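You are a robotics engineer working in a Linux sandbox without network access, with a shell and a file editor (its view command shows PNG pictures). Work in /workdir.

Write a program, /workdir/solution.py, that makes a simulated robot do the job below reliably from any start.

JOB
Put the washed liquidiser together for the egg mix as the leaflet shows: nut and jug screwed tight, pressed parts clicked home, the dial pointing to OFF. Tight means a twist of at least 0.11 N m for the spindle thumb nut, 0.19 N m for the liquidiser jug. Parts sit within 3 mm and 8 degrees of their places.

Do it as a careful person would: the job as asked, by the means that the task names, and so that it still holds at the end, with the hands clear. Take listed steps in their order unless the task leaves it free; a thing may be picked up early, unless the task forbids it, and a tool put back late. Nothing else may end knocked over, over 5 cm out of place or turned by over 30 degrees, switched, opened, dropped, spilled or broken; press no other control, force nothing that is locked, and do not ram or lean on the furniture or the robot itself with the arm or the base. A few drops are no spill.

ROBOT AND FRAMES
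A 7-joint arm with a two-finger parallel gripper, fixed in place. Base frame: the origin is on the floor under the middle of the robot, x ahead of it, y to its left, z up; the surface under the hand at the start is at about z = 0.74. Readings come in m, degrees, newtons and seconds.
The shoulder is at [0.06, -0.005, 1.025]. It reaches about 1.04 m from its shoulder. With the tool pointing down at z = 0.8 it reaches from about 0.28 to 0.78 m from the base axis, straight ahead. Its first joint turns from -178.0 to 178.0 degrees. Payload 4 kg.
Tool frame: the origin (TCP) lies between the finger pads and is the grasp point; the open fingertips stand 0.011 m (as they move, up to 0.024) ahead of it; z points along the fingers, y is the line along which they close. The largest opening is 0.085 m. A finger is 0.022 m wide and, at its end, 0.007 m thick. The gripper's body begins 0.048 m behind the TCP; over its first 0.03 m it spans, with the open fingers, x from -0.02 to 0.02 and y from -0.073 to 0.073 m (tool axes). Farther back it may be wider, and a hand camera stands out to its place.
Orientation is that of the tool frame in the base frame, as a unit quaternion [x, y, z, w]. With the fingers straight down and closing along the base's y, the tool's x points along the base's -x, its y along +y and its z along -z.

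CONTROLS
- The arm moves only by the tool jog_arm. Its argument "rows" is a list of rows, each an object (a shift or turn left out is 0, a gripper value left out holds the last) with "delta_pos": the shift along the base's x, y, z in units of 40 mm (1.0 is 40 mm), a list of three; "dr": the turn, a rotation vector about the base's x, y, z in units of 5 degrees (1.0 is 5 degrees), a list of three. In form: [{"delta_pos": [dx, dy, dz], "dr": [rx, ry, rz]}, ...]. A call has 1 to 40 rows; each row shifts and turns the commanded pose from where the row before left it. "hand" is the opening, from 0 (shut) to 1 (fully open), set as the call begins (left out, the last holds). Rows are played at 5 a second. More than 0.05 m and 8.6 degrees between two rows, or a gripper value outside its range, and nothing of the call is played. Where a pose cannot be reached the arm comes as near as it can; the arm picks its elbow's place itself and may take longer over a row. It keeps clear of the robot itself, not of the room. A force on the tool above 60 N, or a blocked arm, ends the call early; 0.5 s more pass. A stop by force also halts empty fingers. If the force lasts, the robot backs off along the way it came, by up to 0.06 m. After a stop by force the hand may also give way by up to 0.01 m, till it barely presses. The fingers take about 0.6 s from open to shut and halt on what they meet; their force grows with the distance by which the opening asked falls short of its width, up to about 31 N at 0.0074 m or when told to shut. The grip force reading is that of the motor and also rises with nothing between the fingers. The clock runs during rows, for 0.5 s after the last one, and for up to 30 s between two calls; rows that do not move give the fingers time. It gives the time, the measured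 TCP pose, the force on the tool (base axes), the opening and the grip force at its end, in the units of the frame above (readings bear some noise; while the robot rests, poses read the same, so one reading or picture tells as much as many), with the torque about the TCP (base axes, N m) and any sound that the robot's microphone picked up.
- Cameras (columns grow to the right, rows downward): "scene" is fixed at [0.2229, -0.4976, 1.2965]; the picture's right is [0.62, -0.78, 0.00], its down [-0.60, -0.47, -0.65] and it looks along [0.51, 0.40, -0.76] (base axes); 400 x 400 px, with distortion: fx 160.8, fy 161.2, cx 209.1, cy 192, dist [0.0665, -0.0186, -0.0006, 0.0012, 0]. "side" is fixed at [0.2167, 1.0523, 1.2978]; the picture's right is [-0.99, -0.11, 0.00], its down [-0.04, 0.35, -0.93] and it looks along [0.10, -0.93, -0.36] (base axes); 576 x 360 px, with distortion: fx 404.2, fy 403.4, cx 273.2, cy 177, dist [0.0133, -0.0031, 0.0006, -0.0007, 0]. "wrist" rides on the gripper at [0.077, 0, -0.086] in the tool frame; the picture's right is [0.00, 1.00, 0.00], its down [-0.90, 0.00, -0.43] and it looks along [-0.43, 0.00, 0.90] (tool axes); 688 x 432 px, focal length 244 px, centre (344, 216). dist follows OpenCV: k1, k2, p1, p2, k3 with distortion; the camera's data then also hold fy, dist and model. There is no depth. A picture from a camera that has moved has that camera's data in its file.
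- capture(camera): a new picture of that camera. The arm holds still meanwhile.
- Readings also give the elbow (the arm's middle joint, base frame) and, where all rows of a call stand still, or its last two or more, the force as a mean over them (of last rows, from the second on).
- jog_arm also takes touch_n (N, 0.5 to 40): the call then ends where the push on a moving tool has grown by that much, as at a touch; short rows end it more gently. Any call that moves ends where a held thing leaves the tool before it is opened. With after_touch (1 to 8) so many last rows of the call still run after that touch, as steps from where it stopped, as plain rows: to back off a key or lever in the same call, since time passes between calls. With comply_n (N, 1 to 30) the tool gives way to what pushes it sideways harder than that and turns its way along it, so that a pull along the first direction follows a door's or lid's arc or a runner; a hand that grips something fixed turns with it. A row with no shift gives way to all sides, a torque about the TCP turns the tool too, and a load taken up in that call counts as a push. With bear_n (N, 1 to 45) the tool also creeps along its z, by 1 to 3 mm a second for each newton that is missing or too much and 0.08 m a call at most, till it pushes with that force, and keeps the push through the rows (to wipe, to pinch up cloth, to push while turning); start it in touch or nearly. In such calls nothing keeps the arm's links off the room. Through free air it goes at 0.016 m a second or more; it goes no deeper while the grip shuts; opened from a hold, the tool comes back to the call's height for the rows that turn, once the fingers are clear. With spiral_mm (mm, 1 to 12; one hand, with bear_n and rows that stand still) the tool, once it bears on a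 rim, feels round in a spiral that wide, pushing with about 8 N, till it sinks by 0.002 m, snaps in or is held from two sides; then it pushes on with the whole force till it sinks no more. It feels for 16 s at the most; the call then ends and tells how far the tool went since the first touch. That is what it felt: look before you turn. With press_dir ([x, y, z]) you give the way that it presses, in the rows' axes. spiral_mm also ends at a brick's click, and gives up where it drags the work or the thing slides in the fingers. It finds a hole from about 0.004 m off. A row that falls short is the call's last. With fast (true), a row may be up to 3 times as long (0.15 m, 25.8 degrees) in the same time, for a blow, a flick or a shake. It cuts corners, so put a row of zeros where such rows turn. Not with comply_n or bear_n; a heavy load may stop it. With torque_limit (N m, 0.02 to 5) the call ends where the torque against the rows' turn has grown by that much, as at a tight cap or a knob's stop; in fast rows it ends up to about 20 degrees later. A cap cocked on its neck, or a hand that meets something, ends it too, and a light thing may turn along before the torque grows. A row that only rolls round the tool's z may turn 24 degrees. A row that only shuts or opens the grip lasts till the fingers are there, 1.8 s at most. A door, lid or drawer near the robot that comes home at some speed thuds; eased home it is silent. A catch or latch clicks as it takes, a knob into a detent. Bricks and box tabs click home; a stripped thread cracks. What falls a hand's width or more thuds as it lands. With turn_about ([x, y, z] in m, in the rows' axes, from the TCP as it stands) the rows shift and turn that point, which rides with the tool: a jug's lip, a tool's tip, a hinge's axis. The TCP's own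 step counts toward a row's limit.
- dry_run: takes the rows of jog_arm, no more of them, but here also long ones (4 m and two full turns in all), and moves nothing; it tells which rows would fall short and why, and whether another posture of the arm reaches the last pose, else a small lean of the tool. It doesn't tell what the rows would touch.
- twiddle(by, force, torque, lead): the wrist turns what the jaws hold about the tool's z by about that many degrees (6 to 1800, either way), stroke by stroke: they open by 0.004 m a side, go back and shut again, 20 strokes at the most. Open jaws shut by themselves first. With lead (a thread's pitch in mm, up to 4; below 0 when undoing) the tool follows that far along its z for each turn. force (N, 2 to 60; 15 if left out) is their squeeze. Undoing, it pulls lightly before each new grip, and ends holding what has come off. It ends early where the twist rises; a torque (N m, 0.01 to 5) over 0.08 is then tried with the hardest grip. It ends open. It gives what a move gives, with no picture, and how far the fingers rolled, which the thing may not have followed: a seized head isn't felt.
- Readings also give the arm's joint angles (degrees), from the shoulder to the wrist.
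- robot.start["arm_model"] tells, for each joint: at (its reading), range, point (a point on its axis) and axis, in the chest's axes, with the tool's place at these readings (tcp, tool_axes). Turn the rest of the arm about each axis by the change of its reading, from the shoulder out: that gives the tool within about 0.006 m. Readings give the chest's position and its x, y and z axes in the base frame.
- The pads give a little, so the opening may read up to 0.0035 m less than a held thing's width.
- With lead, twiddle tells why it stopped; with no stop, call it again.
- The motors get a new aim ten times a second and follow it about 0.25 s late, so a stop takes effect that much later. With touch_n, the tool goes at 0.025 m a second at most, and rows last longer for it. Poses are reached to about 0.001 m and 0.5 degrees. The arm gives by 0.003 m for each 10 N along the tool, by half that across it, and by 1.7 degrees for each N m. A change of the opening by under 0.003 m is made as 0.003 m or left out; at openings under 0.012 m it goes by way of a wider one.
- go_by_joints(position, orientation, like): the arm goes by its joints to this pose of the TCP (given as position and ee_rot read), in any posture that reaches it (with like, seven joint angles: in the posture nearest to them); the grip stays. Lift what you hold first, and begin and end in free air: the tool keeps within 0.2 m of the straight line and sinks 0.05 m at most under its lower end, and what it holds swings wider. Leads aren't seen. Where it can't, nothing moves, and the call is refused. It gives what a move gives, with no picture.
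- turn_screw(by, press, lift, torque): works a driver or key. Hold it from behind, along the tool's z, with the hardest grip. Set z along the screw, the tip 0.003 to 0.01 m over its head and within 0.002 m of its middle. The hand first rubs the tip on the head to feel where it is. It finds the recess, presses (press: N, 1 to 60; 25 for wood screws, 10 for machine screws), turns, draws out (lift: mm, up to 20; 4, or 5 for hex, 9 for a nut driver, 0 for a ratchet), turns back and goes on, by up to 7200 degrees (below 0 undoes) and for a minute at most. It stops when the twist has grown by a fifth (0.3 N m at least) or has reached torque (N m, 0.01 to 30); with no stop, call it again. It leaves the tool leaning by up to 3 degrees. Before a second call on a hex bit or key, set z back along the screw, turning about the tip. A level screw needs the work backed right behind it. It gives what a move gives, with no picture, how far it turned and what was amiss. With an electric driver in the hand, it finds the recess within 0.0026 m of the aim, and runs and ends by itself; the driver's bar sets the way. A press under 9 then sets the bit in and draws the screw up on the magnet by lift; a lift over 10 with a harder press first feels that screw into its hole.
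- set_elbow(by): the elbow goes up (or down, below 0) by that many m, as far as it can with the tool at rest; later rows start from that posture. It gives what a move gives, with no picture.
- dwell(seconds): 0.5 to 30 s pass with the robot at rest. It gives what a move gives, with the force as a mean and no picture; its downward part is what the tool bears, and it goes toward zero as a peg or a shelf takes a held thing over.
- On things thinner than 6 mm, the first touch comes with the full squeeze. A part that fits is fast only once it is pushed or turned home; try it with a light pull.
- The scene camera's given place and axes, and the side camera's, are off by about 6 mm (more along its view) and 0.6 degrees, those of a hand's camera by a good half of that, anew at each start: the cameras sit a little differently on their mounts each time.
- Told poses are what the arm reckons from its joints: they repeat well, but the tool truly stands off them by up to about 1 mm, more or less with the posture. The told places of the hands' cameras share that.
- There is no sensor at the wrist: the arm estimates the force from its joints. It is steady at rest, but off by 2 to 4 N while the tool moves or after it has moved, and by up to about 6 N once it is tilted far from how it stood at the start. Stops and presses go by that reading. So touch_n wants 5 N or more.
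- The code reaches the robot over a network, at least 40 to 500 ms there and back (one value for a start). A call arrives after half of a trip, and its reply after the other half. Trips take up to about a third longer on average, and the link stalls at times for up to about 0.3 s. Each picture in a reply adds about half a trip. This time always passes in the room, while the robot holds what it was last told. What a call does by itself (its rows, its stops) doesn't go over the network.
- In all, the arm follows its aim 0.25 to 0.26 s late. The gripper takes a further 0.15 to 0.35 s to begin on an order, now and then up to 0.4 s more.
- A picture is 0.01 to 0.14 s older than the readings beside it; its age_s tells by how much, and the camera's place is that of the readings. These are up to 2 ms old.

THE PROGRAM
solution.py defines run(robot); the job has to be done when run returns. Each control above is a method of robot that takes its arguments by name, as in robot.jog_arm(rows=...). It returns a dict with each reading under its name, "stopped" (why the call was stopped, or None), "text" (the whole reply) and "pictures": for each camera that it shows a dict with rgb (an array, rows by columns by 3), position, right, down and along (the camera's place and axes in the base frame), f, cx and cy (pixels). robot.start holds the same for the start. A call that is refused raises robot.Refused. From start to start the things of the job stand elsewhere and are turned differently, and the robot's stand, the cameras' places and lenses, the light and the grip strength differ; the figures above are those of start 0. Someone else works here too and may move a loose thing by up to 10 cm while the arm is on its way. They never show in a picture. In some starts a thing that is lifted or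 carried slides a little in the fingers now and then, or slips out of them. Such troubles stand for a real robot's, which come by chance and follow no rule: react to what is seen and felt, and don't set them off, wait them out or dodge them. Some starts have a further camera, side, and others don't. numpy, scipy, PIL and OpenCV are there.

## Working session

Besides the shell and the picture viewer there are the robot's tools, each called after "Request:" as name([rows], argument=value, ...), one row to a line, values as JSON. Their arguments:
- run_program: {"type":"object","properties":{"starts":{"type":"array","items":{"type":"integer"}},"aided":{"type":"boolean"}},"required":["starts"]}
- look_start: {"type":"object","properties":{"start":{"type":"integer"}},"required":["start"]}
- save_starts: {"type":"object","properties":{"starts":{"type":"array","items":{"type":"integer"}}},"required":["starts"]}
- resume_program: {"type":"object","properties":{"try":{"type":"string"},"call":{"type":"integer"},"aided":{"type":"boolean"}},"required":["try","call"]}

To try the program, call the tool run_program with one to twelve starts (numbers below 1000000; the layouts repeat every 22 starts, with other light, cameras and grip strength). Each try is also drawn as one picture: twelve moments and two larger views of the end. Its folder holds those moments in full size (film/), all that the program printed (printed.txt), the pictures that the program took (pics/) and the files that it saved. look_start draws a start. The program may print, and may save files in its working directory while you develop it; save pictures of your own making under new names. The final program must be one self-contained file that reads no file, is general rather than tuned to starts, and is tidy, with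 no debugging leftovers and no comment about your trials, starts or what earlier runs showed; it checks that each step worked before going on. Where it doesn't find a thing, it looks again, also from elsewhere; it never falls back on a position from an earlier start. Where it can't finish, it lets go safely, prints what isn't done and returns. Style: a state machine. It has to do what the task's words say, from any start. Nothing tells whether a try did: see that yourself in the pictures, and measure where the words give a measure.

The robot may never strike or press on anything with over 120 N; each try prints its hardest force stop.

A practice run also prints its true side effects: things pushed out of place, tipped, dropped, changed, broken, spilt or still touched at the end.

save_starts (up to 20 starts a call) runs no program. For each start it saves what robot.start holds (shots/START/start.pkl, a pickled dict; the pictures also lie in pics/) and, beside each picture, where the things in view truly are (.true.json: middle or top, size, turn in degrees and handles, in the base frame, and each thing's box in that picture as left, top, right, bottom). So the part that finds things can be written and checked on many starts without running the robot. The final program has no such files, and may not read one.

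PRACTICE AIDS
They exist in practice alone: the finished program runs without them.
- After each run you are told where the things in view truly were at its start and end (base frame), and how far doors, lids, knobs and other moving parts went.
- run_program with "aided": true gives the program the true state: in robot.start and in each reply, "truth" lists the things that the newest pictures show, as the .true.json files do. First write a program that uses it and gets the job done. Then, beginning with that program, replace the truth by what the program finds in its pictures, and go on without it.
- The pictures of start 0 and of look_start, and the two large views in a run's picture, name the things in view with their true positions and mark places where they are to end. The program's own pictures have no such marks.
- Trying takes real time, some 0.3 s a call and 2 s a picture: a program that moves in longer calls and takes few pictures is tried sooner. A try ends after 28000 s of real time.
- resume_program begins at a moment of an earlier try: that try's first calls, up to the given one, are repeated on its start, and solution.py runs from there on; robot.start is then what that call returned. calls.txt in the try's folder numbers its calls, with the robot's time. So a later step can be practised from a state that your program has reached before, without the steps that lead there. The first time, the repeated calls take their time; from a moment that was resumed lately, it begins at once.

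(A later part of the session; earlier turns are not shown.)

```bash
cd /workdir && ls && wc -l src/* && cat build.sh && cat src/1_model.py
```

```text
build.sh
cl.py
col.py
crops.py
dv.py
e1.py
e10.py
e2.py
e3.py
e4.py
e5.py
e6.py
e7.py
e8.py
e9.py
ed.py
ev.py
exp1.py
fit3.npy
fitb.py
geo.py
hough.py
lay.py
lug.py
mont.py
off.py
ov.py
pics
pr.sh
runs
shots
side.py
sm.py
solution.py
src
start0
sur.py
sv.py
t.py
tl.py
tl2.py
tv.py
tv2.py
v
xlib.py
  378 src/1_model.py
  321 src/2_vision.py
  173 src/3_arm.py
  626 src/4_job.py
   76 src/dev.py
 1574 total
#!/bin/bash
# ./build.sh final | dev [runs/X/stNNNN_state.pkl]
cat src/1_model.py src/2_vision.py src/3_arm.py src/4_job.py > solution.py
if [ "$1" != final ]; then
  cat src/dev.py >> solution.py
  python - "$2" <<'PY'
import re,sys,base64,zlib
s=open('src/4_job.py').read();s=s[s.index('# ---- states'):]
n=[m for m in re.findall(r'    def (\w+)\(self\):',s) if re.search(r'self\.'+m+r'\b(?!\()',open('src/4_job.py').read())]
with open('solution.py','a') as f:
    f.write(f'STATE_NAMES={n}\n')
    if sys.argv[1]: f.write(f'RESUME={base64.b64encode(zlib.compress(open(sys.argv[1],"rb").read()))}\n')
PY
fi
python -c "import ast;ast.parse(open('solution.py').read())"
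"""Puts the liquidiser together in the order of its leaflet.

The wrist camera finds the parts and is calibrated on the liquidiser's base. A state machine
then takes the parts one by one, lines each up with its seat, fastens it and checks the result.
Lengths are in metres and angles in degrees.
"""
from collections import Counter
from dataclasses import dataclass
from functools import cached_property
from itertools import product

import cv2
import numpy as np
from scipy import ndimage
from scipy.optimize import least_squares
from scipy.spatial.transform import Rotation

MM = 0.001
X, Y, Z = np.eye(3)
FLAT = X + Y
TABLE = 0.74


# ---------------------------------------------------------------------------- geometry

def sin(angle):
    return np.sin(np.radians(angle))


def cos(angle):
    return np.cos(np.radians(angle))


def wrap(angle, period=360):
    return (angle + period / 2) % period - period / 2


def bearing(vector):
    return np.degrees(np.arctan2(vector[..., 1], vector[..., 0]))


def span(vector):
    """Length in plan view."""
    return np.hypot(vector[..., 0], vector[..., 1])


def turn(axis, angle):
    return Rotation.from_rotvec(np.radians(angle) * axis).as_matrix()


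def rotation_vector(matrix):
    return Rotation.from_matrix(matrix).as_rotvec(degrees=True)


def circle(radius, height=0.0, count=48):
    angles = np.arange(count) * 360 / count
    return np.c_[radius * cos(angles), radius * sin(angles), np.full(count, height)]


def sample(image, pixels):
    """The image's values at these pixels, interpolated; zero outside it."""
    flat = np.clip(pixels, -9, 9999).reshape(-1, pixels.shape[-2], 2).astype(np.float32)
    return cv2.remap(image, flat, None, cv2.INTER_LINEAR).reshape(pixels.shape[:-1] + image.shape[2:])


def corners(box):
    return np.array(list(product(*box)))


class Pose:
    """A position p with the axes R; `@` applies it to another pose or to points."""

    def __init__(self, p, R=np.eye(3)):
        self.p, self.R = np.asarray(p, float), R

    def __matmul__(self, other):
        if isinstance(other, Pose):
            return Pose(self.p + self.R @ other.p, self.R @ other.R)
        return self.p + np.asarray(other) @ self.R.T

    def inverse(self):
        return Pose(-self.p @ self.R, self.R.T)

    def moved(self, shift):
        return Pose(self.p + shift, self.R)

    def turned(self, angle, axis=Z):
        return Pose(self.p, turn(axis, angle) @ self.R)

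    @property
    def yaw(self):
        return bearing(self.R[:, 0])

    @property
    def tilt(self):
        return np.degrees(np.arctan2(span(self.R[:, 2]), self.R[2, 2]))


# ---------------------------------------------------------------------------- the liquidiser

@dataclass(frozen=True, eq=False)
class Kind:
    """A kind of part. Its frame lies in the middle of its foot."""
    name: str
    paint: str
    profile: tuple           # corners of its section: radius, height, radius, ... (mm)
    width: float = 0.0       # of the part where it is gripped
    grip_height: float = 0.0  # of the fingertips over its foot
    fastening: str = 'rest'
    travel: float = 0.001    # from the first touch down to its seat
    period: int = 0          # the turn after which it looks the same; 0 if it is round
    count: int = 1
    rests: tuple = ()        # the tilts at which it may lie after a fall

    @cached_property
    def rims(self):
        """The radius and height of each circular edge."""
        return np.array([rim for rim in np.reshape(self.profile, (-1, 2)) if rim[0]]) * MM

    @cached_property
    def section(self):
        """1 inside the part, by height and radius in tenths of a millimetre."""
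        outline = np.reshape(self.profile, (-1, 2)) * 10
        inside = np.zeros(outline.max(0)[::-1].astype(int) + 2, np.float32)
        return cv2.erode(cv2.fillPoly(inside, [outline.astype(np.int32)], 1), np.ones((5, 5)))

    @property
    def radius(self):
        return self.rims[:, 0].max()

    @property
    def height(self):
        return self.rims[:, 1].max()


BUTTON = Kind('pulse button', 'green', (0, 8, 3.8, 0, 9.3, 0, 9.5, 14.1, 0, 14.1),
              0.020, 0.004, 'press', rests=(90, 180))
DIAL = Kind('speed dial', 'grey', (0, 8, 3.8, 0, 16, 0.6, 15.5, 17.4, 0, 17.4),
            0.032, 0.005, 'press', period=360, rests=(87, 180))
BUFFER = Kind('rubber buffer', 'blue', (0, 8, 3.5, 0, 6.2, 0, 5.8, 11.8, 0, 11.8),
              0.013, 0.003, 'press', count=4, rests=(90, 180))
GEAR = Kind('drive gear', 'red', (0, 8, 3.8, 0, 10.6, 0.4, 10.2, 10.8, 0, 10.8),
            0.022, 0.003, 'press', rests=(90, 180))
COLLAR = Kind('jug collar', 'grey', (0, 0, 36, 1, 36.3, 23.6, 32.4, 24, 30, 18.2, 30, 4, 22, 5,
                                     7.6, 5, 7.6, 10.5, 2.8, 12, 2, 50, 0, 50),
              0.072, 0.006, period=180)
RING = Kind('seal ring', 'red', (21.8, 0.3, 28.8, 0.3, 29, 7.4, 21.8, 7.6),
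            0.007, 0.0025)
DISC = Kind('frothing disc', 'grey', (3.4, 0, 19.5, 1.5, 7.7, 2, 7.2, 12.1, 3.4, 12.6),
            0.015, 0.0055, rests=(140, 180))
STAR = Kind('egg beater star', 'yellow', (3.3, 0, 7.5, 0, 7.2, 12, 3.3, 12.4),
            0.016, 0.008, period=60, rests=(148, 180))
NUT = Kind('spindle thumb nut', 'grey', (0, 8, 3.5, 0, 9.3, 0, 9.4, 16.1, 0, 16.1),
           0.020, 0.005, 'screw', 0.006, rests=(90, 180))
JUG = Kind('liquidiser jug', 'clear', (45.8, 131.2, 47.5, 128, 49.2, 130.6),
           0.004, 0.107, 'screw', 0.0045, period=360)
LID = Kind('jug lid', 'grey', (13.4, 0, 44, 0, 50.4, 10.6, 20.6, 11, 20.6, 25.8, 15, 27.6, 13.4, 25),
           0.042, 0.015, 'press')
STOPPER = Kind('filler stopper', 'teal', (0, 0, 12.5, 0, 16.9, 7.5, 17, 21.6, 15, 23.9, 0, 23.9),
               0.034, 0.012, 'press', rests=(90, 180))
BASE = Kind('liquidiser base', 'cream', (0, 0, 66, 0, 66, 80, 0, 80), period=360)
PARTS = (BUTTON, DIAL, BUFFER, GEAR, COLLAR, RING, DISC, STAR, NUT, JUG, LID, STOPPER)

# What stands out from the drums, as boxes (x, y and z range in mm), repeated every period.
LUGS = {COLLAR: ((36, 54), (-5.8, 5.8), (4, 23.4)),
        STAR: ((8, 20), (-1.3, 1.3), (0, 5)),
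        JUG: ((45, 85), (-5, 5), (45, 122))}

WALL_RADIUS = {RING: 0.0255, JUG: 0.0453}  # at the fingertips
JUG_TAPER = 5

# The base's frame lies on the table under the middle of its deck, with the panel towards -y.
DECK, PANEL, SPINDLE_TOP = 0.0853, 0.044, 0.1483
BASE_BLOCKS = (((-66, 66), (-66, 66), 85.3, 35), ((-54, 54), (-129, -60), 44, 5),
               ((38, 50), (-12, 12), 116, 0), ((-50, -38), (-12, 12), 116, 0))  # x, y, top, rounding
PIN = (-0.003, 0.003), (-0.003, 0.003), 0.01


@dataclass(frozen=True, eq=False)
class Step:
    """A part and its seat in the base's frame. The dial's x axis is its red mark."""
    kind: Kind
    seat: tuple
    yaw: float = 0.0


STEPS = (Step(BUTTON, (0.031, -0.099, PANEL)),
         Step(DIAL, (-0.019, -0.099, PANEL), yaw=90),
         *(Step(BUFFER, (x, y, DECK)) for x, y in product((-0.023, 0.023), repeat=2)),
         Step(GEAR, (0, 0, DECK)),
         Step(COLLAR, (0, 0, 0.0983)),
         Step(RING, (0, 0, 0.1033)),
         Step(DISC, (0, 0, 0.1103)),
         Step(STAR, (0, 0, 0.1233)),
         Step(NUT, (0, 0, 0.1363)),
         Step(JUG, (0, 0, 0.1118)),
         Step(LID, (0, 0, 0.236)),
         Step(STOPPER, (0, 0, 0.255)))


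def lug_poses(kind):
    return [Pose(0 * Z, turn(Z, a)) for a in range(0, 360, kind.period)] if kind in LUGS else []


def hull_points(kind):
    """Points whose convex hull encloses the part."""
    rims = [circle(*rim, 24) for rim in kind.rims]
    return np.vstack(rims + [pose @ (corners(LUGS[kind]) * MM) for pose in lug_poses(kind)])


def middle_of(kind, pose):
    return pose @ (kind.height / 2 * Z)


def resting_poses(kind, place, step):
    """The ways in which a fallen part may lie at a place, with headings a step apart."""
    poses = []
    for tilt in (0, *kind.rests):
        for heading in range(0, 360 if tilt % 180 else kind.period % 360 or 1, step):
            R = turn(Z, heading) @ turn(Y, tilt)
            lowest = (hull_points(kind) @ R[2]).min()
            poses.append(Pose(place - lowest * Z - middle_of(kind, Pose(0 * Z, R)) * FLAT, R))
    return poses


def line(start, end, count):
    """Points along a straight edge, and its direction at each."""
    start, end = np.array(start), np.array(end)
    along = np.linspace(0.08, 0.92, count)[:, None]
    return start + along * (end - start), np.tile((end - start) / np.linalg.norm(end - start), (count, 1))


def loop(points):
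    """A closed edge, and its direction at each point."""
    directions = np.roll(points, -1, 0) - np.roll(points, 1, 0)
    return points, directions / np.linalg.norm(directions, axis=1, keepdims=True)


def edges_of(kind, eye):
    """The part's edges that can be seen from eye, in its own frame: points and directions."""
    if kind is BASE:
        rays = circle(1, 0, 96)
        deck = 0.0517 * rays / np.linalg.norm(rays, 3.35, axis=1, keepdims=True) + DECK * Z
        panel = [(x, y, PANEL) for x, y in ((-0.0466, -0.068), (-0.0466, -0.1216),
                                            (0.0466, -0.1216), (0.0466, -0.068))]
        edges = [loop(deck)] + [line(a, b, 16) for a, b in zip(panel, panel[1:])]
    else:
        edges = [loop(circle(r, z, int(16 + 1500 * r))) for r, z in kind.rims]
        for (r, z), (next_r, next_z) in zip(kind.rims, kind.rims[1:]):
            if next_z - z > 0.008 and span(eye) > 2 * r:  # the two sides of a wall
                for side in (-1, 1):
                    ray = turn(Z, bearing(eye) + side * np.degrees(np.arccos(r / span(eye))))[:, 0]
                    edges.append(line(r * ray + z * Z, next_r * ray + next_z * Z, 6))
        if kind in (COLLAR, STAR):
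            (near, far), sides, (_, top) = np.array(LUGS[kind]) * MM
            edges += [line(pose @ (near, y, top), pose @ (far, y, top), kind.period // 15)
                      for pose in lug_poses(kind) for y in sides]
    points, directions = map(np.vstack, zip(*edges))
    sight = eye - points
    sight /= np.linalg.norm(sight, axis=1, keepdims=True)
    probes = points + np.geomspace(0.5 * MM, 0.1, 40)[:, None, None] * sight
    hidden = sample(kind.section, np.stack([span(probes), probes[..., 2]], -1) * 10 / MM).any(0)
    return points[~hidden], directions[~hidden]


# ---------------------------------------------------------------------------- the gripper

WIDE_OPEN = 0.085
TILTS = range(-35, 56, 5)  # of the fingers, at which camera and wrist stay off the table


def tip_ahead(opening):
    """How far the fingertips stand ahead of the TCP; they swing on links."""
    return np.sqrt(0.05715 ** 2 - (opening / 2 - 0.0052) ** 2) - 0.0327


def finger_boxes(opening):
    """Boxes round both fingers and their links, in the tool frame."""
    tip, gap = tip_ahead(opening), opening / 2
    sections = ((11, 7, 0, 6), (11, 10, 6, 18), (11, 13, 18, 38), (14, 26, 38, 55), (20, 42, 55, 72))
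    return [((-x * MM, x * MM), (side * gap, side * min(gap + thick * MM, 0.073)),
             (tip - rear * MM, tip - front * MM))
            for x, thick, front, rear in sections for side in (-1, 1)
            ] + [((-0.02, 0.02), (-0.073, 0.073), (-0.078, -0.048))]


def hand_points(opening):
    """Points on the fingers, the palm, the wrist, the camera and its line of sight."""
    boxes = finger_boxes(opening) + [((-0.038, 0.038), (-0.07, 0.07), (-0.15, -0.078)),
                                     ((-0.058, 0.047), (-0.04, 0.04), (-0.31, -0.08)),
                                     ((0.04, 0.08), (-0.05, 0.05), (-0.19, -0.14)),
                                     ((0.05, 0.103), (-0.035, 0.035), (-0.13, -0.07))]
    points = [corners([np.linspace(*x, 5), np.linspace(*y, 3), z]) for x, y, z in boxes]
    return np.vstack(points + [line((0.025, 0, -0.005), (0.077, 0, -0.086), 6)[0]])


def facing(heading, tilt=0.0, lean=0.0):
    """Tool axes with x along a heading: fingers down, tilted ahead and leaning sideways."""
    return turn(Z, heading) @ turn(X, lean) @ turn(Y, -tilt) @ np.diag([1.0, -1.0, -1.0])


@dataclass
class Grip:
    """A way to hold a part."""
    tool: Pose                # in the part's frame
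    approach: float           # the opening on the way to it
    width: float              # the opening on it
    release: float            # the opening that lets it go
    down: Pose = Pose(0 * Z)  # the part's pose over a place on the table, when it is set down there


def grip_on(kind, heading, tilt=0.0, side=0):
    """Across the part, from inside for the soft ring, or (side = 1 or -1) on its wall."""
    anchor = (kind.grip_height + 0.004 * abs(sin(tilt))) * Z
    width, lean = kind.width, 0
    if side:
        anchor = anchor + side * WALL_RADIUS[kind] * turn(Z, heading)[:, 1]
        lean = -side * JUG_TAPER if kind is JUG else 0
        approach, release = 0.026, 0.026
    elif kind is RING:
        approach, width, release = 0.012, 0.030, 0.019
    else:
        approach, release = min(width + 0.015, WIDE_OPEN), width + 0.007
    R = facing(heading, tilt, lean)
    fingertip = np.array([-0.007 * np.clip(tilt / 25, -1, 1), 0, tip_ahead(width)])
    return Grip(Pose(anchor - R @ fingertip, R), approach, width, release)


def grip_on_fallen(kind, part, heading, tilt):
    """Across a part that isn't upright, with the tilt for setting it down that rights it most."""
    R = facing(heading, tilt)
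    points = hull_points(kind)
    body = part @ points
    width = np.ptp(body @ R[:, 1])
    anchor = body[span(points) > 0.9 * span(points).max()].mean(0) + 0.003 * R[:, 2]
    anchor[2] = max(anchor[2], body[:, 2].min() + 0.0015 + 0.011 * abs(sin(tilt)))
    tool = part.inverse() @ Pose(anchor - tip_ahead(width) * R[:, 2], R)
    down = min((Pose(0 * Z, facing(0, other) @ tool.R.T) for other in TILTS), key=lambda pose: pose.tilt)
    if down.tilt > part.tilt - 65:
        down = Pose(0 * Z, part.R)
    lowest = (down @ np.vstack([points, tool @ corners(finger_boxes(width)[0])]))[:, 2].min()
    opening = min(width + 0.018, WIDE_OPEN)
    return Grip(tool, opening, width, opening, down.moved(-lowest * Z))


def block(pose, x, y, top, rounding=0.0):
    """An upright obstacle with rounded corners: middle, half sizes, rounding and top."""
    return pose @ Pose((np.mean(x), np.mean(y), top)), np.array([np.ptp(x), np.ptp(y)]) / 2, rounding


def lug_blocks(kind, pose):
    if kind not in (COLLAR, JUG):
        return []
    x, y, (_, top) = np.array(LUGS[kind]) * MM
    return [block(pose @ lug, x, y, top) for lug in lug_poses(kind)]


def blocks_of(kind, pose):
    if kind is BASE:
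        return [block(pose, *(np.multiply(size, MM) for size in sizes)) for sizes in BASE_BLOCKS]
    if pose.tilt > 10:
        body = pose @ hull_points(kind)
        middle = body.mean(0) * FLAT
        r = span(body - middle).max()
        return [block(Pose(middle), (-r, r), (-r, r), body[:, 2].max(), r)]
    return [block(pose, (-r, r), (-r, r), top, r) for r, top in kind.rims + MM] + lug_blocks(kind, pose)


def clearance(points, blocks):
    """Each point's distance from the nearest block; below zero inside one."""
    gaps = np.full(points.shape[:-1], 1.0)
    for top, half, rounding in blocks:
        local = top.inverse() @ points
        beyond = np.abs(local[..., :2]) - half + rounding
        aside = span(np.maximum(beyond, 0)) + np.minimum(beyond.max(-1), 0) - rounding
        gaps = np.minimum(gaps, np.maximum(aside, local[..., 2]))
    return gaps
```

```bash
cd /workdir && cat src/2_vision.py
```

```text
# ---------------------------------------------------------------------------- vision

# Hues as (log red/green, log blue/green), counted from the hue of the table's wood.
PAINTS = {'wood': (0, 0), 'grey': (-0.34, 0.56), 'blue': (-0.7, 1.0), 'teal': (-1.1, 0.5),
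          'green': (-0.95, -0.08), 'yellow': (-0.25, -0.5), 'red': (0.45, 0.15)}
SWINGS = {STAR: 30, COLLAR: 10}  # how far a first guess at a part's turn may be off


def hue_of(rgb):
    logs = np.log(rgb + 4)
    return logs[..., [0, 2]] - logs[..., [1]]


def hull(pixels):
    return cv2.convexHull(pixels.astype(np.float32))[:, 0]


def centroid(polygon):
    moments = cv2.moments(polygon)
    return np.array([moments['m10'], moments['m01']]) / max(moments['m00'], 1e-6)


def overlap(first, second):
    """Intersection over union of two convex polygons."""
    shared = cv2.intersectConvexConvex(first, second)[0]
    return shared / (cv2.contourArea(first) + cv2.contourArea(second) - shared)


@dataclass
class Optics:
    """What all views share and the program refines as it goes."""
    mount: Pose                # the camera's told pose on the tool
    error: Pose = Pose(0 * Z)  # its true pose in the told one
    wood: np.ndarray = None    # the table's colour


@dataclass(eq=False)
class Sighting:
    kind: Kind
    pose: Pose
    score: float

    @property
    def middle(self):
        return middle_of(self.kind, self.pose)


def best_first(sightings):
    return sorted(sightings, key=lambda sighting: -sighting.score)


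class View:
    """A picture of the wrist camera."""

    def __init__(self, picture, opening, optics):
        self.rgb = cv2.GaussianBlur(np.asarray(picture['rgb'], np.float32), (0, 0), 0.7)
        axes = np.array([picture[name] for name in ('right', 'down', 'along')]).T
        self.told = Pose(picture['position'], Rotation.from_matrix(axes).as_matrix())
        self.focal, self.middle = picture['f'], np.array([picture['cx'], picture['cy']]) - 0.5
        self.opening, self.optics = opening, optics

    @property
    def camera(self):
        return self.told @ self.optics.error

    @property
    def tool(self):
        return self.told @ self.optics.mount.inverse()

    def project(self, points):
        seen = self.camera.inverse() @ points
        return self.middle + self.focal * seen[..., :2] / np.maximum(seen[..., 2:], MM)

    def on_level(self, pixel, height):
        camera = self.camera
        ray = camera.R @ np.r_[(pixel - self.middle) / self.focal, 1]
        return camera.p + ray * (height - camera.p[2]) / min(ray[2], -0.01)

    def slant(self, point):
        """The angle from the vertical under which a point is seen."""
        sight = self.camera.p - point
        return np.degrees(np.arctan2(span(sight), sight[..., 2]))

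    def unhidden(self, margin):
        """1 where the gripper, grown by a margin in pixels, is out of the way."""
        mask = np.ones(self.rgb.shape[:2], np.float32)
        for box in finger_boxes(self.opening):
            cv2.fillConvexPoly(mask, hull(self.project(self.tool @ corners(box))).astype(np.int32), 0)
        return cv2.erode(mask, np.ones((2 * margin + 1,) * 2), borderValue=0)

    @cached_property
    def hue(self):
        return hue_of(self.rgb) - hue_of(self.optics.wood)

    @cached_property
    def paints(self):
        """For each paint, the pixels that come nearest to it."""
        nearest = np.argmin([((self.hue - hue) ** 2).sum(2) for hue in np.float32(list(PAINTS.values()))], 0)
        return {paint: nearest == index for index, paint in enumerate(PAINTS)}

    @cached_property
    def gradients(self):
        """Of brightness and of two colour differences, along the columns and along the rows."""
        mix = np.float32([[0.3, 0.4, 0.3], [0.7, -0.7, 0], [-0.35, -0.35, 0.7]])
        weight = self.unhidden(3)[..., None] / (cv2.GaussianBlur(self.rgb, (0, 0), 5) + 12)
        return [(weight * cv2.Scharr(self.rgb, -1, *order, scale=1 / 32)) @ mix.T for order in ((1, 0), (0, 1))]

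    def edges(self, kind, pose):
        """A part's visible edge points in the room, and their normals in the picture."""
        points, directions = edges_of(kind, pose.inverse() @ self.camera.p)
        along = self.project(pose @ (points + 0.1 * MM * directions)) - self.project(pose @ points)
        return pose @ points, along[:, ::-1] * (-1, 1) / (span(along)[:, None] + 1e-9)

    def contrast(self, kind, pixels, normals):
        """How clearly an edge with these normals shows at these pixels."""
        by_column, by_row = (sample(gradient, pixels) for gradient in self.gradients)
        across = by_column * normals[:, :1] + by_row * normals[:, 1:]
        along = by_row * normals[:, :1] - by_column * normals[:, 1:]
        if kind is BASE:  # black inside, cream outside
            across, along = np.maximum(across[..., :1], 0), along[..., :1]
        return np.sqrt(np.linalg.norm(across, axis=-1) + 0.01) - np.sqrt(np.linalg.norm(along, axis=-1) + 0.01)

    def align(self, kind, pose, reach, swing=0.0, axes=np.eye(3)):
        """Shifts a pose by up to reach along two axes, and turns it by up to swing, till the
        part's edges lie on those of the picture."""
        reach = np.broadcast_to(reach, 2)
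        step = np.linalg.norm(pose @ (kind.height * Z) - self.camera.p) / self.focal
        for _ in range(3):
            points, normals = self.edges(kind, pose)
            angle_step = np.degrees(step / span(points - pose.p).max())
            ranges = [np.linspace(-r, r, 2 * int(np.ceil(r / s)) + 1)
                      for r, s in zip((*reach, swing), (step, step, angle_step))]
            shifts = corners(ranges[:2]) @ axes.T[:2]
            scores = np.array([
                self.contrast(kind, self.project((points - pose.p) @ turn(Z, angle).T + pose.p
                                                 + shifts[:, None]), normals).mean(1)
                for angle in ranges[2]])
            best_angle, best_shift = np.unravel_index(scores.argmax(), scores.shape)
            pose = pose.moved(shifts[best_shift]).turned(ranges[2][best_angle])
            reach, swing, step = np.minimum(reach, step), min(swing, angle_step), step / 3
        return Sighting(kind, pose, scores.max())

    def blobs(self, paint):
        """Convex outlines of the whole patches of a paint, each with the share of wood round it."""
        clear = self.unhidden(10) > 0
        labels, _ = ndimage.label(self.paints[paint] & clear, np.ones((3, 3)))
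        for index, box in enumerate(ndimage.find_objects(labels), 1):
            window = tuple(slice(max(side.start - 6, 0), side.stop + 6) for side in box)
            patch = labels[window] == index
            if not 14 <= patch.sum() <= 30000:
                continue
            distance = ndimage.distance_transform_edt(~patch)
            if clear[window][distance < 2].all():
                pixels = np.argwhere(patch)[:, ::-1] + (window[1].start, window[0].start)
                outline = hull(np.vstack([hull(pixels) + 0.5 * side for side in circle(1, 0, 4)[:, :2]]))
                fringe = paint == 'grey' and (patch.sum() < 0.55 * cv2.contourArea(outline) or (
                    self.paints['blue'][window][distance < 2].sum() > 0.15 * patch.sum()))
                if not fringe:
                    yield outline, self.paints['wood'][window][(distance > 3) & (distance < 6)].mean()

    def cover(self, kind, outline, pose):
        """Slides a pose on its level till the part covers an outline, and rates the match."""
        points, height = hull_points(kind), middle_of(kind, pose)[2]
        for _ in range(3):
            drawn = hull(self.project(pose @ points))
            pose = pose.moved(self.on_level(centroid(outline), height) - self.on_level(centroid(drawn), height))
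        return Sighting(kind, pose, overlap(outline, hull(self.project(pose @ points))))

    def find_painted(self, paint, fallen=(), level=TABLE):
        """The parts of a paint on a level. Those of the kinds that have fallen may lie anyhow."""
        kinds = [kind for kind in PARTS if kind.paint == paint]
        least_wood = 0 if level > TABLE else 0.3 if set(kinds) & set(fallen) else 0.55
        for outline, wood in self.blobs(paint):
            foot = self.on_level(centroid(outline), level)
            if wood < least_wood or self.slant(foot) > 50:
                continue
            plan = np.array([self.on_level(pixel, level) for pixel in outline]) - foot
            upright = Pose(foot).turned(bearing(plan[span(plan).argmax()]))
            covers = [self.cover(kind, outline, guess) for kind in kinds
                      for guess in (resting_poses(kind, foot, 20) if kind in fallen else [upright])]
            fits = [self.align(cover.kind, cover.pose, 3 * MM, SWINGS.get(cover.kind, 0))
                    for cover in best_first(covers)[:8] if cover.score > (0.65 if paint == 'grey' else 0.3)]
            yield from (fit for fit in best_first(fits)[:1] if fit.score > 0.08)

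    def ring_peaks(self, image, height, inner, outer):
        """The places on a level where the image is highest on one ring against another ring."""
        cell = 2 * MM
        offsets = np.arange(-0.36, 0.36, cell)
        grid = np.stack(np.meshgrid(offsets, offsets, [height]), -1)[:, :, 0] + self.camera.p * FLAT
        pixels = self.project(grid)
        seen = sample(self.unhidden(10), pixels)
        plan = sample(image.astype(np.float32), pixels) * seen
        reach = np.arange(-34, 35) * cell
        spots = np.stack(np.meshgrid(reach, reach), -1)
        quarters = []
        for quarter in range(4):
            means = []
            for low, high in (inner, outer):
                kernel = (span(spots) >= low) & (span(spots) <= high) & (bearing(spots) // 90 % 4 == quarter)
                share = cv2.filter2D(seen, -1, kernel / kernel.sum())
                means.append(np.where(share > 0.4, cv2.filter2D(plan, -1, kernel / kernel.sum())
                                      / np.maximum(share, 0.4), np.nan))
            quarters.append(np.nan_to_num(means[0] - means[1]))
        response = np.min(quarters, 0) + 0.3 * np.mean(quarters, 0)
        peaks = (response == ndimage.maximum_filter(response, 31)) & (np.min(quarters, 0) > 0.1)
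        return grid[peaks][np.argsort(-response[peaks])[:2]] * FLAT + TABLE * Z

    @cached_property
    def greyness(self):
        grey = np.float32(PAINTS['grey'])
        return np.clip(self.hue @ grey / (grey @ grey), 0, 1).astype(np.float32)

    def find_jug(self):
        """The jug is clear but for its grey rim and handle."""
        rim = TABLE + JUG.height
        for foot in self.ring_peaks(self.greyness, rim, (0.046, 0.049), (0.038, 0.043)):
            sighting = self.align(JUG, Pose(foot), 4 * MM)
            if sighting.score > 0.12:
                sighting.pose = self.along_handle(sighting.pose)
                yield sighting

    def find_base(self):
        """The base has a black deck and a black panel in a cream body."""
        darkness = -np.log(self.rgb[..., 2] + 4)
        for foot in self.ring_peaks(darkness, TABLE + DECK, (0.03, 0.048), (0.058, 0.064)):
            poses = [Pose(foot).turned(yaw) for yaw in range(0, 360, 4)]
            panel = corners((np.linspace(-0.04, 0.04, 7), (-0.085, -0.1, -0.115), (PANEL,)))
            points = self.project(np.array([pose @ panel for pose in poses]))
            black = self.greyness * np.clip(darkness + np.log(self.optics.wood[0]), 0, 1) * self.unhidden(10)
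            fit = ndimage.gaussian_filter1d(sample(black.astype(np.float32), points).mean(1), 1.5, mode='wrap')
            sighting = self.align(BASE, poses[fit.argmax()], 10 * MM, 10)
            if sighting.score > 0.2:
                yield sighting

    def along_handle(self, jug):
        """Turns the jug's pose so that its x axis runs along the handle."""
        spoke = line((0.052, 0, 0.115), (0.082, 0, 0.115), 10)[0]
        probes = np.array([jug.turned(angle) @ [spoke, spoke + 0.009 * Y, spoke - 0.009 * Y]
                           for angle in range(360)])
        on, left, right = sample(self.greyness, self.project(probes)).mean(2).T
        return jug.turned(ndimage.gaussian_filter1d(2 * on - left - right, 2, mode='wrap').argmax())

    def along_mark(self, dial):
        """Turns the dial's pose so that its x axis runs along the red mark. None if it shows none."""
        spots = corners([np.arange(-15, 15, 0.25)] * 2 + [[0]]) * MM
        spots = spots[span(spots) < 0.014]
        redness = sample(self.hue, self.project(dial @ (spots + DIAL.height * Z)))[:, 0]
        redness -= np.median(redness)
        if redness.max() < 0.3:
            return None
        weights = np.maximum(redness - redness.max() / 2, 0)
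        axis = np.linalg.eigh(np.cov(spots.T, aweights=weights))[1][:, -1]
        return dial.turned(bearing(axis * (weights @ spots @ axis)))

    def find_all(self, fallen=()):
        painted = [found for paint in list(PAINTS)[1:] for found in self.find_painted(paint, fallen)]
        return [*painted, *self.find_jug(), *self.find_base()]

    def evidence(self, kind, pose):
        """How well the view bears a pose out: by its edges, and by the hole in the end it shows."""
        points, normals = self.edges(kind, pose)
        total = np.minimum(self.contrast(kind, self.project(points), normals) - 0.07, 0.1).sum()
        eye = pose.inverse() @ self.camera.p
        if abs(eye[2]) > 0.35 * np.linalg.norm(eye):
            height, row = (kind.height, -15) if eye[2] > 0 else (0, 15)
            middle, around = (sample(self.rgb, self.project(pose @ circle(r, height))).max(1).mean() + 4
                              for r in (MM, 4 * MM))
            hole = np.clip(10 * np.log(around / middle) - 2, -2, 2)
            total += -hole if kind.section[row, 5] else hole
        return total


def how_it_lies(views, kind, place):
    """The pose of a fallen part near a place, from two views."""
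    rated = []
    for guess in resting_poses(kind, place, 10):
        first, second = (view.align(kind, guess, 7 * MM).pose for view in views)
        score = views[0].evidence(kind, first) + views[1].evidence(kind, second)
        rated.append(Sighting(kind, first.moved((second.p - first.p) / 2),
                              score - span(second.p - first.p) / (3 * MM)))
    return best_first(rated)[0]


def wood_colour(views):
    """The middle colour of all that is brown in the middle of these views."""
    colours = np.vstack([view.rgb[::4, ::4][view.unhidden(60)[::4, ::4] > 0] for view in views])
    hues = hue_of(colours)
    return np.median(colours[hues[:, 0] - hues[:, 1] > 0.6], axis=0)


def calibrate(views, base, optics):
    """Fits the camera's mounting error and the base's pose to the base's edges in many views.
    Gives that pose and the misfit that is left, in pixels."""
    matches = []
    offsets = np.arange(-3, 3.1, 0.25)[:, None, None]
    for view in views:
        sighting = view.align(BASE, base, 14 * MM, 3)
        if sighting.score > 0.2:
            points, normals = view.edges(BASE, sighting.pose)
            pixels = view.project(points) + offsets * normals
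            contrast = np.maximum(view.contrast(BASE, pixels, normals), 0)
            sharp = (contrast.max(0) > 0.25) & (contrast[[0, -1]].max(0) < 0.7 * contrast.max(0))
            weights = contrast[:, sharp, None] ** 3
            matches.append((view, sighting.pose.inverse() @ points[sharp], normals[sharp],
                            (pixels[:, sharp] * weights).sum(0) / weights.sum(0)))
    if len(matches) < 3:
        return base, np.inf

    def apply(values):
        optics.error = Pose(values[:3] * MM, Rotation.from_rotvec(values[3:6], degrees=True).as_matrix())
        return base.moved((values[6] * X + values[7] * Y) * MM).turned(values[8])

    def misfit(values):
        pose = apply(values)
        return np.concatenate([((view.project(pose @ points) - pixels) * normals).sum(1)
                               for view, points, normals, pixels in matches])

    fit = least_squares(misfit, np.zeros(9), loss='soft_l1', f_scale=0.3)
    return apply(fit.x), np.median(np.abs(fit.fun))
```

```bash
cd /workdir && cat src/3_arm.py
```

```text
# ---------------------------------------------------------------------------- the arm

class Slipped(Exception):
    """The part has left the fingers."""


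class Blocked(Exception):
    """A move did not get where it should."""


def screwed(pose, axis, angle, pitch):
    """A pose turned clockwise and down round an upright axis."""
    return Pose(axis - angle / 360 * pitch * Z).turned(-angle) @ Pose(-axis) @ pose


class Arm:
    """Moves the tool to absolute poses, and keeps track of the pose it was last told."""
    UPPER_ARM, FOREARM, HAND = 0.4208, 0.3143, 0.3095
    REACH = (0.27, 0.724)  # from the shoulder to the wrist
    SWING_RADIUS = 0.6

    def __init__(self, robot):
        self.robot, self.reading = robot, robot.start
        first, second = robot.start['arm_model']['point'][:2]
        self.shoulder = np.add(robot.start['chest position'], (first[0], first[1], second[2]))
        self.aim = self.pose
        self.clicked = False

    @property
    def pose(self):
        return Pose(self.reading['position'], Rotation.from_quat(self.reading['ee_rot']).as_matrix())

    @property
    def opening(self):
        return self.reading['width']

    def azimuth(self, point):
        return bearing(point - self.shoulder)

    def distance(self, point):
        return span(point - self.shoulder)

    def place(self, azimuth, distance, height):
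        return self.shoulder * FLAT + (distance * cos(azimuth), distance * sin(azimuth), height)

    def wrist(self, pose):
        return pose @ (-self.HAND * Z)

    def roll(self, pose):
        """Nearly the angle of the last joint."""
        return wrap(bearing(pose.R[:, 1]) + 90 - self.azimuth(self.wrist(pose)))

    def elbow(self, pose):
        azimuth, upper = self.posture(pose)[:2]
        return self.shoulder + turn(Z, azimuth) @ (sin(upper), 0, cos(upper)) * self.UPPER_ARM

    def stretches_to(self, pose):
        return self.REACH[0] < np.linalg.norm(self.wrist(pose) - self.shoulder) < self.REACH[1]

    def reaches(self, pose):
        return (self.stretches_to(pose) and abs(self.roll(pose)) < 152
                and (self.wrist(pose) - self.elbow(pose)) @ pose.R[:, 2] > self.FOREARM * cos(115))

    def posture(self, pose):
        """Rough joint angles for a pose, with the elbow straight up."""
        wrist = self.wrist(pose) - self.shoulder
        bend = np.degrees(np.arccos(np.clip((wrist @ wrist - self.UPPER_ARM ** 2 - self.FOREARM ** 2)
                                            / (2 * self.UPPER_ARM * self.FOREARM), -1, 1)))
        upper = np.degrees(np.arctan2(span(wrist), wrist[2])
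                           - np.arctan2(self.FOREARM * sin(bend), self.UPPER_ARM + self.FOREARM * cos(bend)))
        fingers = pose.R[:, 2] @ turn(Z, bearing(wrist))
        pitch = np.degrees(np.arctan2(fingers[0], fingers[2])) % 360
        return [float(angle) for angle in (bearing(wrist), upper, 0, bend, 0, pitch - upper - bend, self.roll(pose))]

    def forearm_points(self, pose):
        """Points on the underside of the forearm."""
        middle = line(self.wrist(pose), self.elbow(pose), 8)[0] - 0.05 * Z
        across = turn(Z, self.azimuth(middle[0]))[:, 1]
        return np.vstack([middle + side * across for side in (-0.04, 0, 0.04)])

    def call(self, control, **arguments):
        """Runs a control, and gives the reason why it stopped early, if it did."""
        self.reading = getattr(self.robot, control)(**arguments)
        text, stopped = self.reading['text'], self.reading['stopped'] or ''
        self.clicked |= 'snap' in text or 'click' in text
        if 'commanded pose is now the measured' in text or 'out of reach' in text:
            self.aim = self.pose
        if 'left the tool' in text:
            raise Slipped
        return stopped

    def move(self, *poses, stride=0.04, **options):
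        """Goes through the poses in straight lines. Gives True if a guard in the options ended it."""
        origin, rows = self.aim, []
        for pose in poses:
            shift, spin = pose.p - self.aim.p, rotation_vector(pose.R @ self.aim.R.T)
            count = int(max(np.linalg.norm(shift) / stride, np.linalg.norm(spin) / 7)) + 1
            rows += [{'delta_pos': (shift / count / 0.04).tolist(), 'dr': (spin / count / 5).tolist()}] * count
            self.aim = pose
        for first in range(0, len(rows), 40):
            stopped = self.call('jog_arm', rows=rows[first:first + 40], **options)
            if stopped:
                way = poses[-1].p - origin.p
                if "row's line" in self.reading['text']:
                    self.aim = origin.moved(way * ((self.pose.p - origin.p) @ way) / (way @ way))
                else:
                    self.aim = self.pose
                if 'asked' in stopped:
                    return True
                raise Blocked(stopped)
            if 'out of reach' in self.reading['text'] and np.linalg.norm(self.pose.p - poses[-1].p) > 0.02:
                raise Blocked('a pose is out of reach')
        return False

    def lift(self, height, **options):
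        return self.move(self.aim.moved(height * Z), **options)

    def touch_down(self, depth, force=5):
        """Lowers the tool by up to depth. Gives True if it touched something."""
        return self.lift(-depth, stride=0.004, touch_n=force)

    def relax(self):
        """Takes the push off the tool."""
        self.lift(self.pose.p[2] - self.aim.p[2], stride=0.008)

    def screw(self, axis, angle, stride, pitch, torque):
        """Turns the tool clockwise and down round an upright axis. Gives True if the torque ended it."""
        count = int(np.ceil(angle / stride))
        row = {'delta_pos': [0, 0, -angle / count / 360 * pitch / 0.04], 'dr': [0, 0, -angle / count / 5]}
        pivot = (axis - self.aim.p) * FLAT
        self.aim = screwed(self.aim, axis, angle, pitch)
        stopped = self.call('jog_arm', rows=[row] * count, turn_about=pivot.tolist(), torque_limit=torque)
        if stopped and 'asked' not in stopped:
            raise Blocked(stopped)
        return bool(stopped)

    def set_hand(self, opening):
        self.call('jog_arm', rows=[{}, {}], hand=min(opening / WIDE_OPEN, 1.0))

    def swing(self, pose):
        stopped = self.call('go_by_joints', position=pose.p.tolist(), like=self.posture(pose),
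                            orientation=Rotation.from_matrix(pose.R).as_quat().tolist())
        self.aim = self.pose if stopped else pose
        if stopped:
            raise Blocked(stopped)

    def within_reach(self, pose):
        """The pose with the fingers tilted from or to the robot as far as it takes to reach it."""
        axis = -turn(Z, self.azimuth(pose.p))[:, 1]
        tilted = (pose.turned(tilt, axis) for tilt in sorted(range(-60, 80, 2), key=abs))
        return next(filter(self.stretches_to, tilted), pose)

    def raised(self, pose, level):
        return self.within_reach(pose.moved(max(level - pose.p[2], 0) * Z))

    def travel(self, goal, level):
        """Rises to a level, draws in, swings round by the joints, reaches out and comes down gently.
        Gives True if the tool touched something on the way down."""
        radius = min(self.distance(self.aim.p), self.distance(goal.p), self.SWING_RADIUS)

        def way_up(pose):
            high = self.raised(pose, level)
            drawn_in = self.place(self.azimuth(pose.p), max(radius, 0.4), high.p[2])
            return high, self.within_reach(Pose(drawn_in, facing(bearing(pose.R[:, 1]) + 90)))

        high, drawn_in = way_up(self.aim)
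        self.move(high, high, drawn_in)
        high, drawn_in = way_up(goal)
        self.swing(drawn_in)
        self.move(high)
        return self.move(goal, touch_n=12)
```

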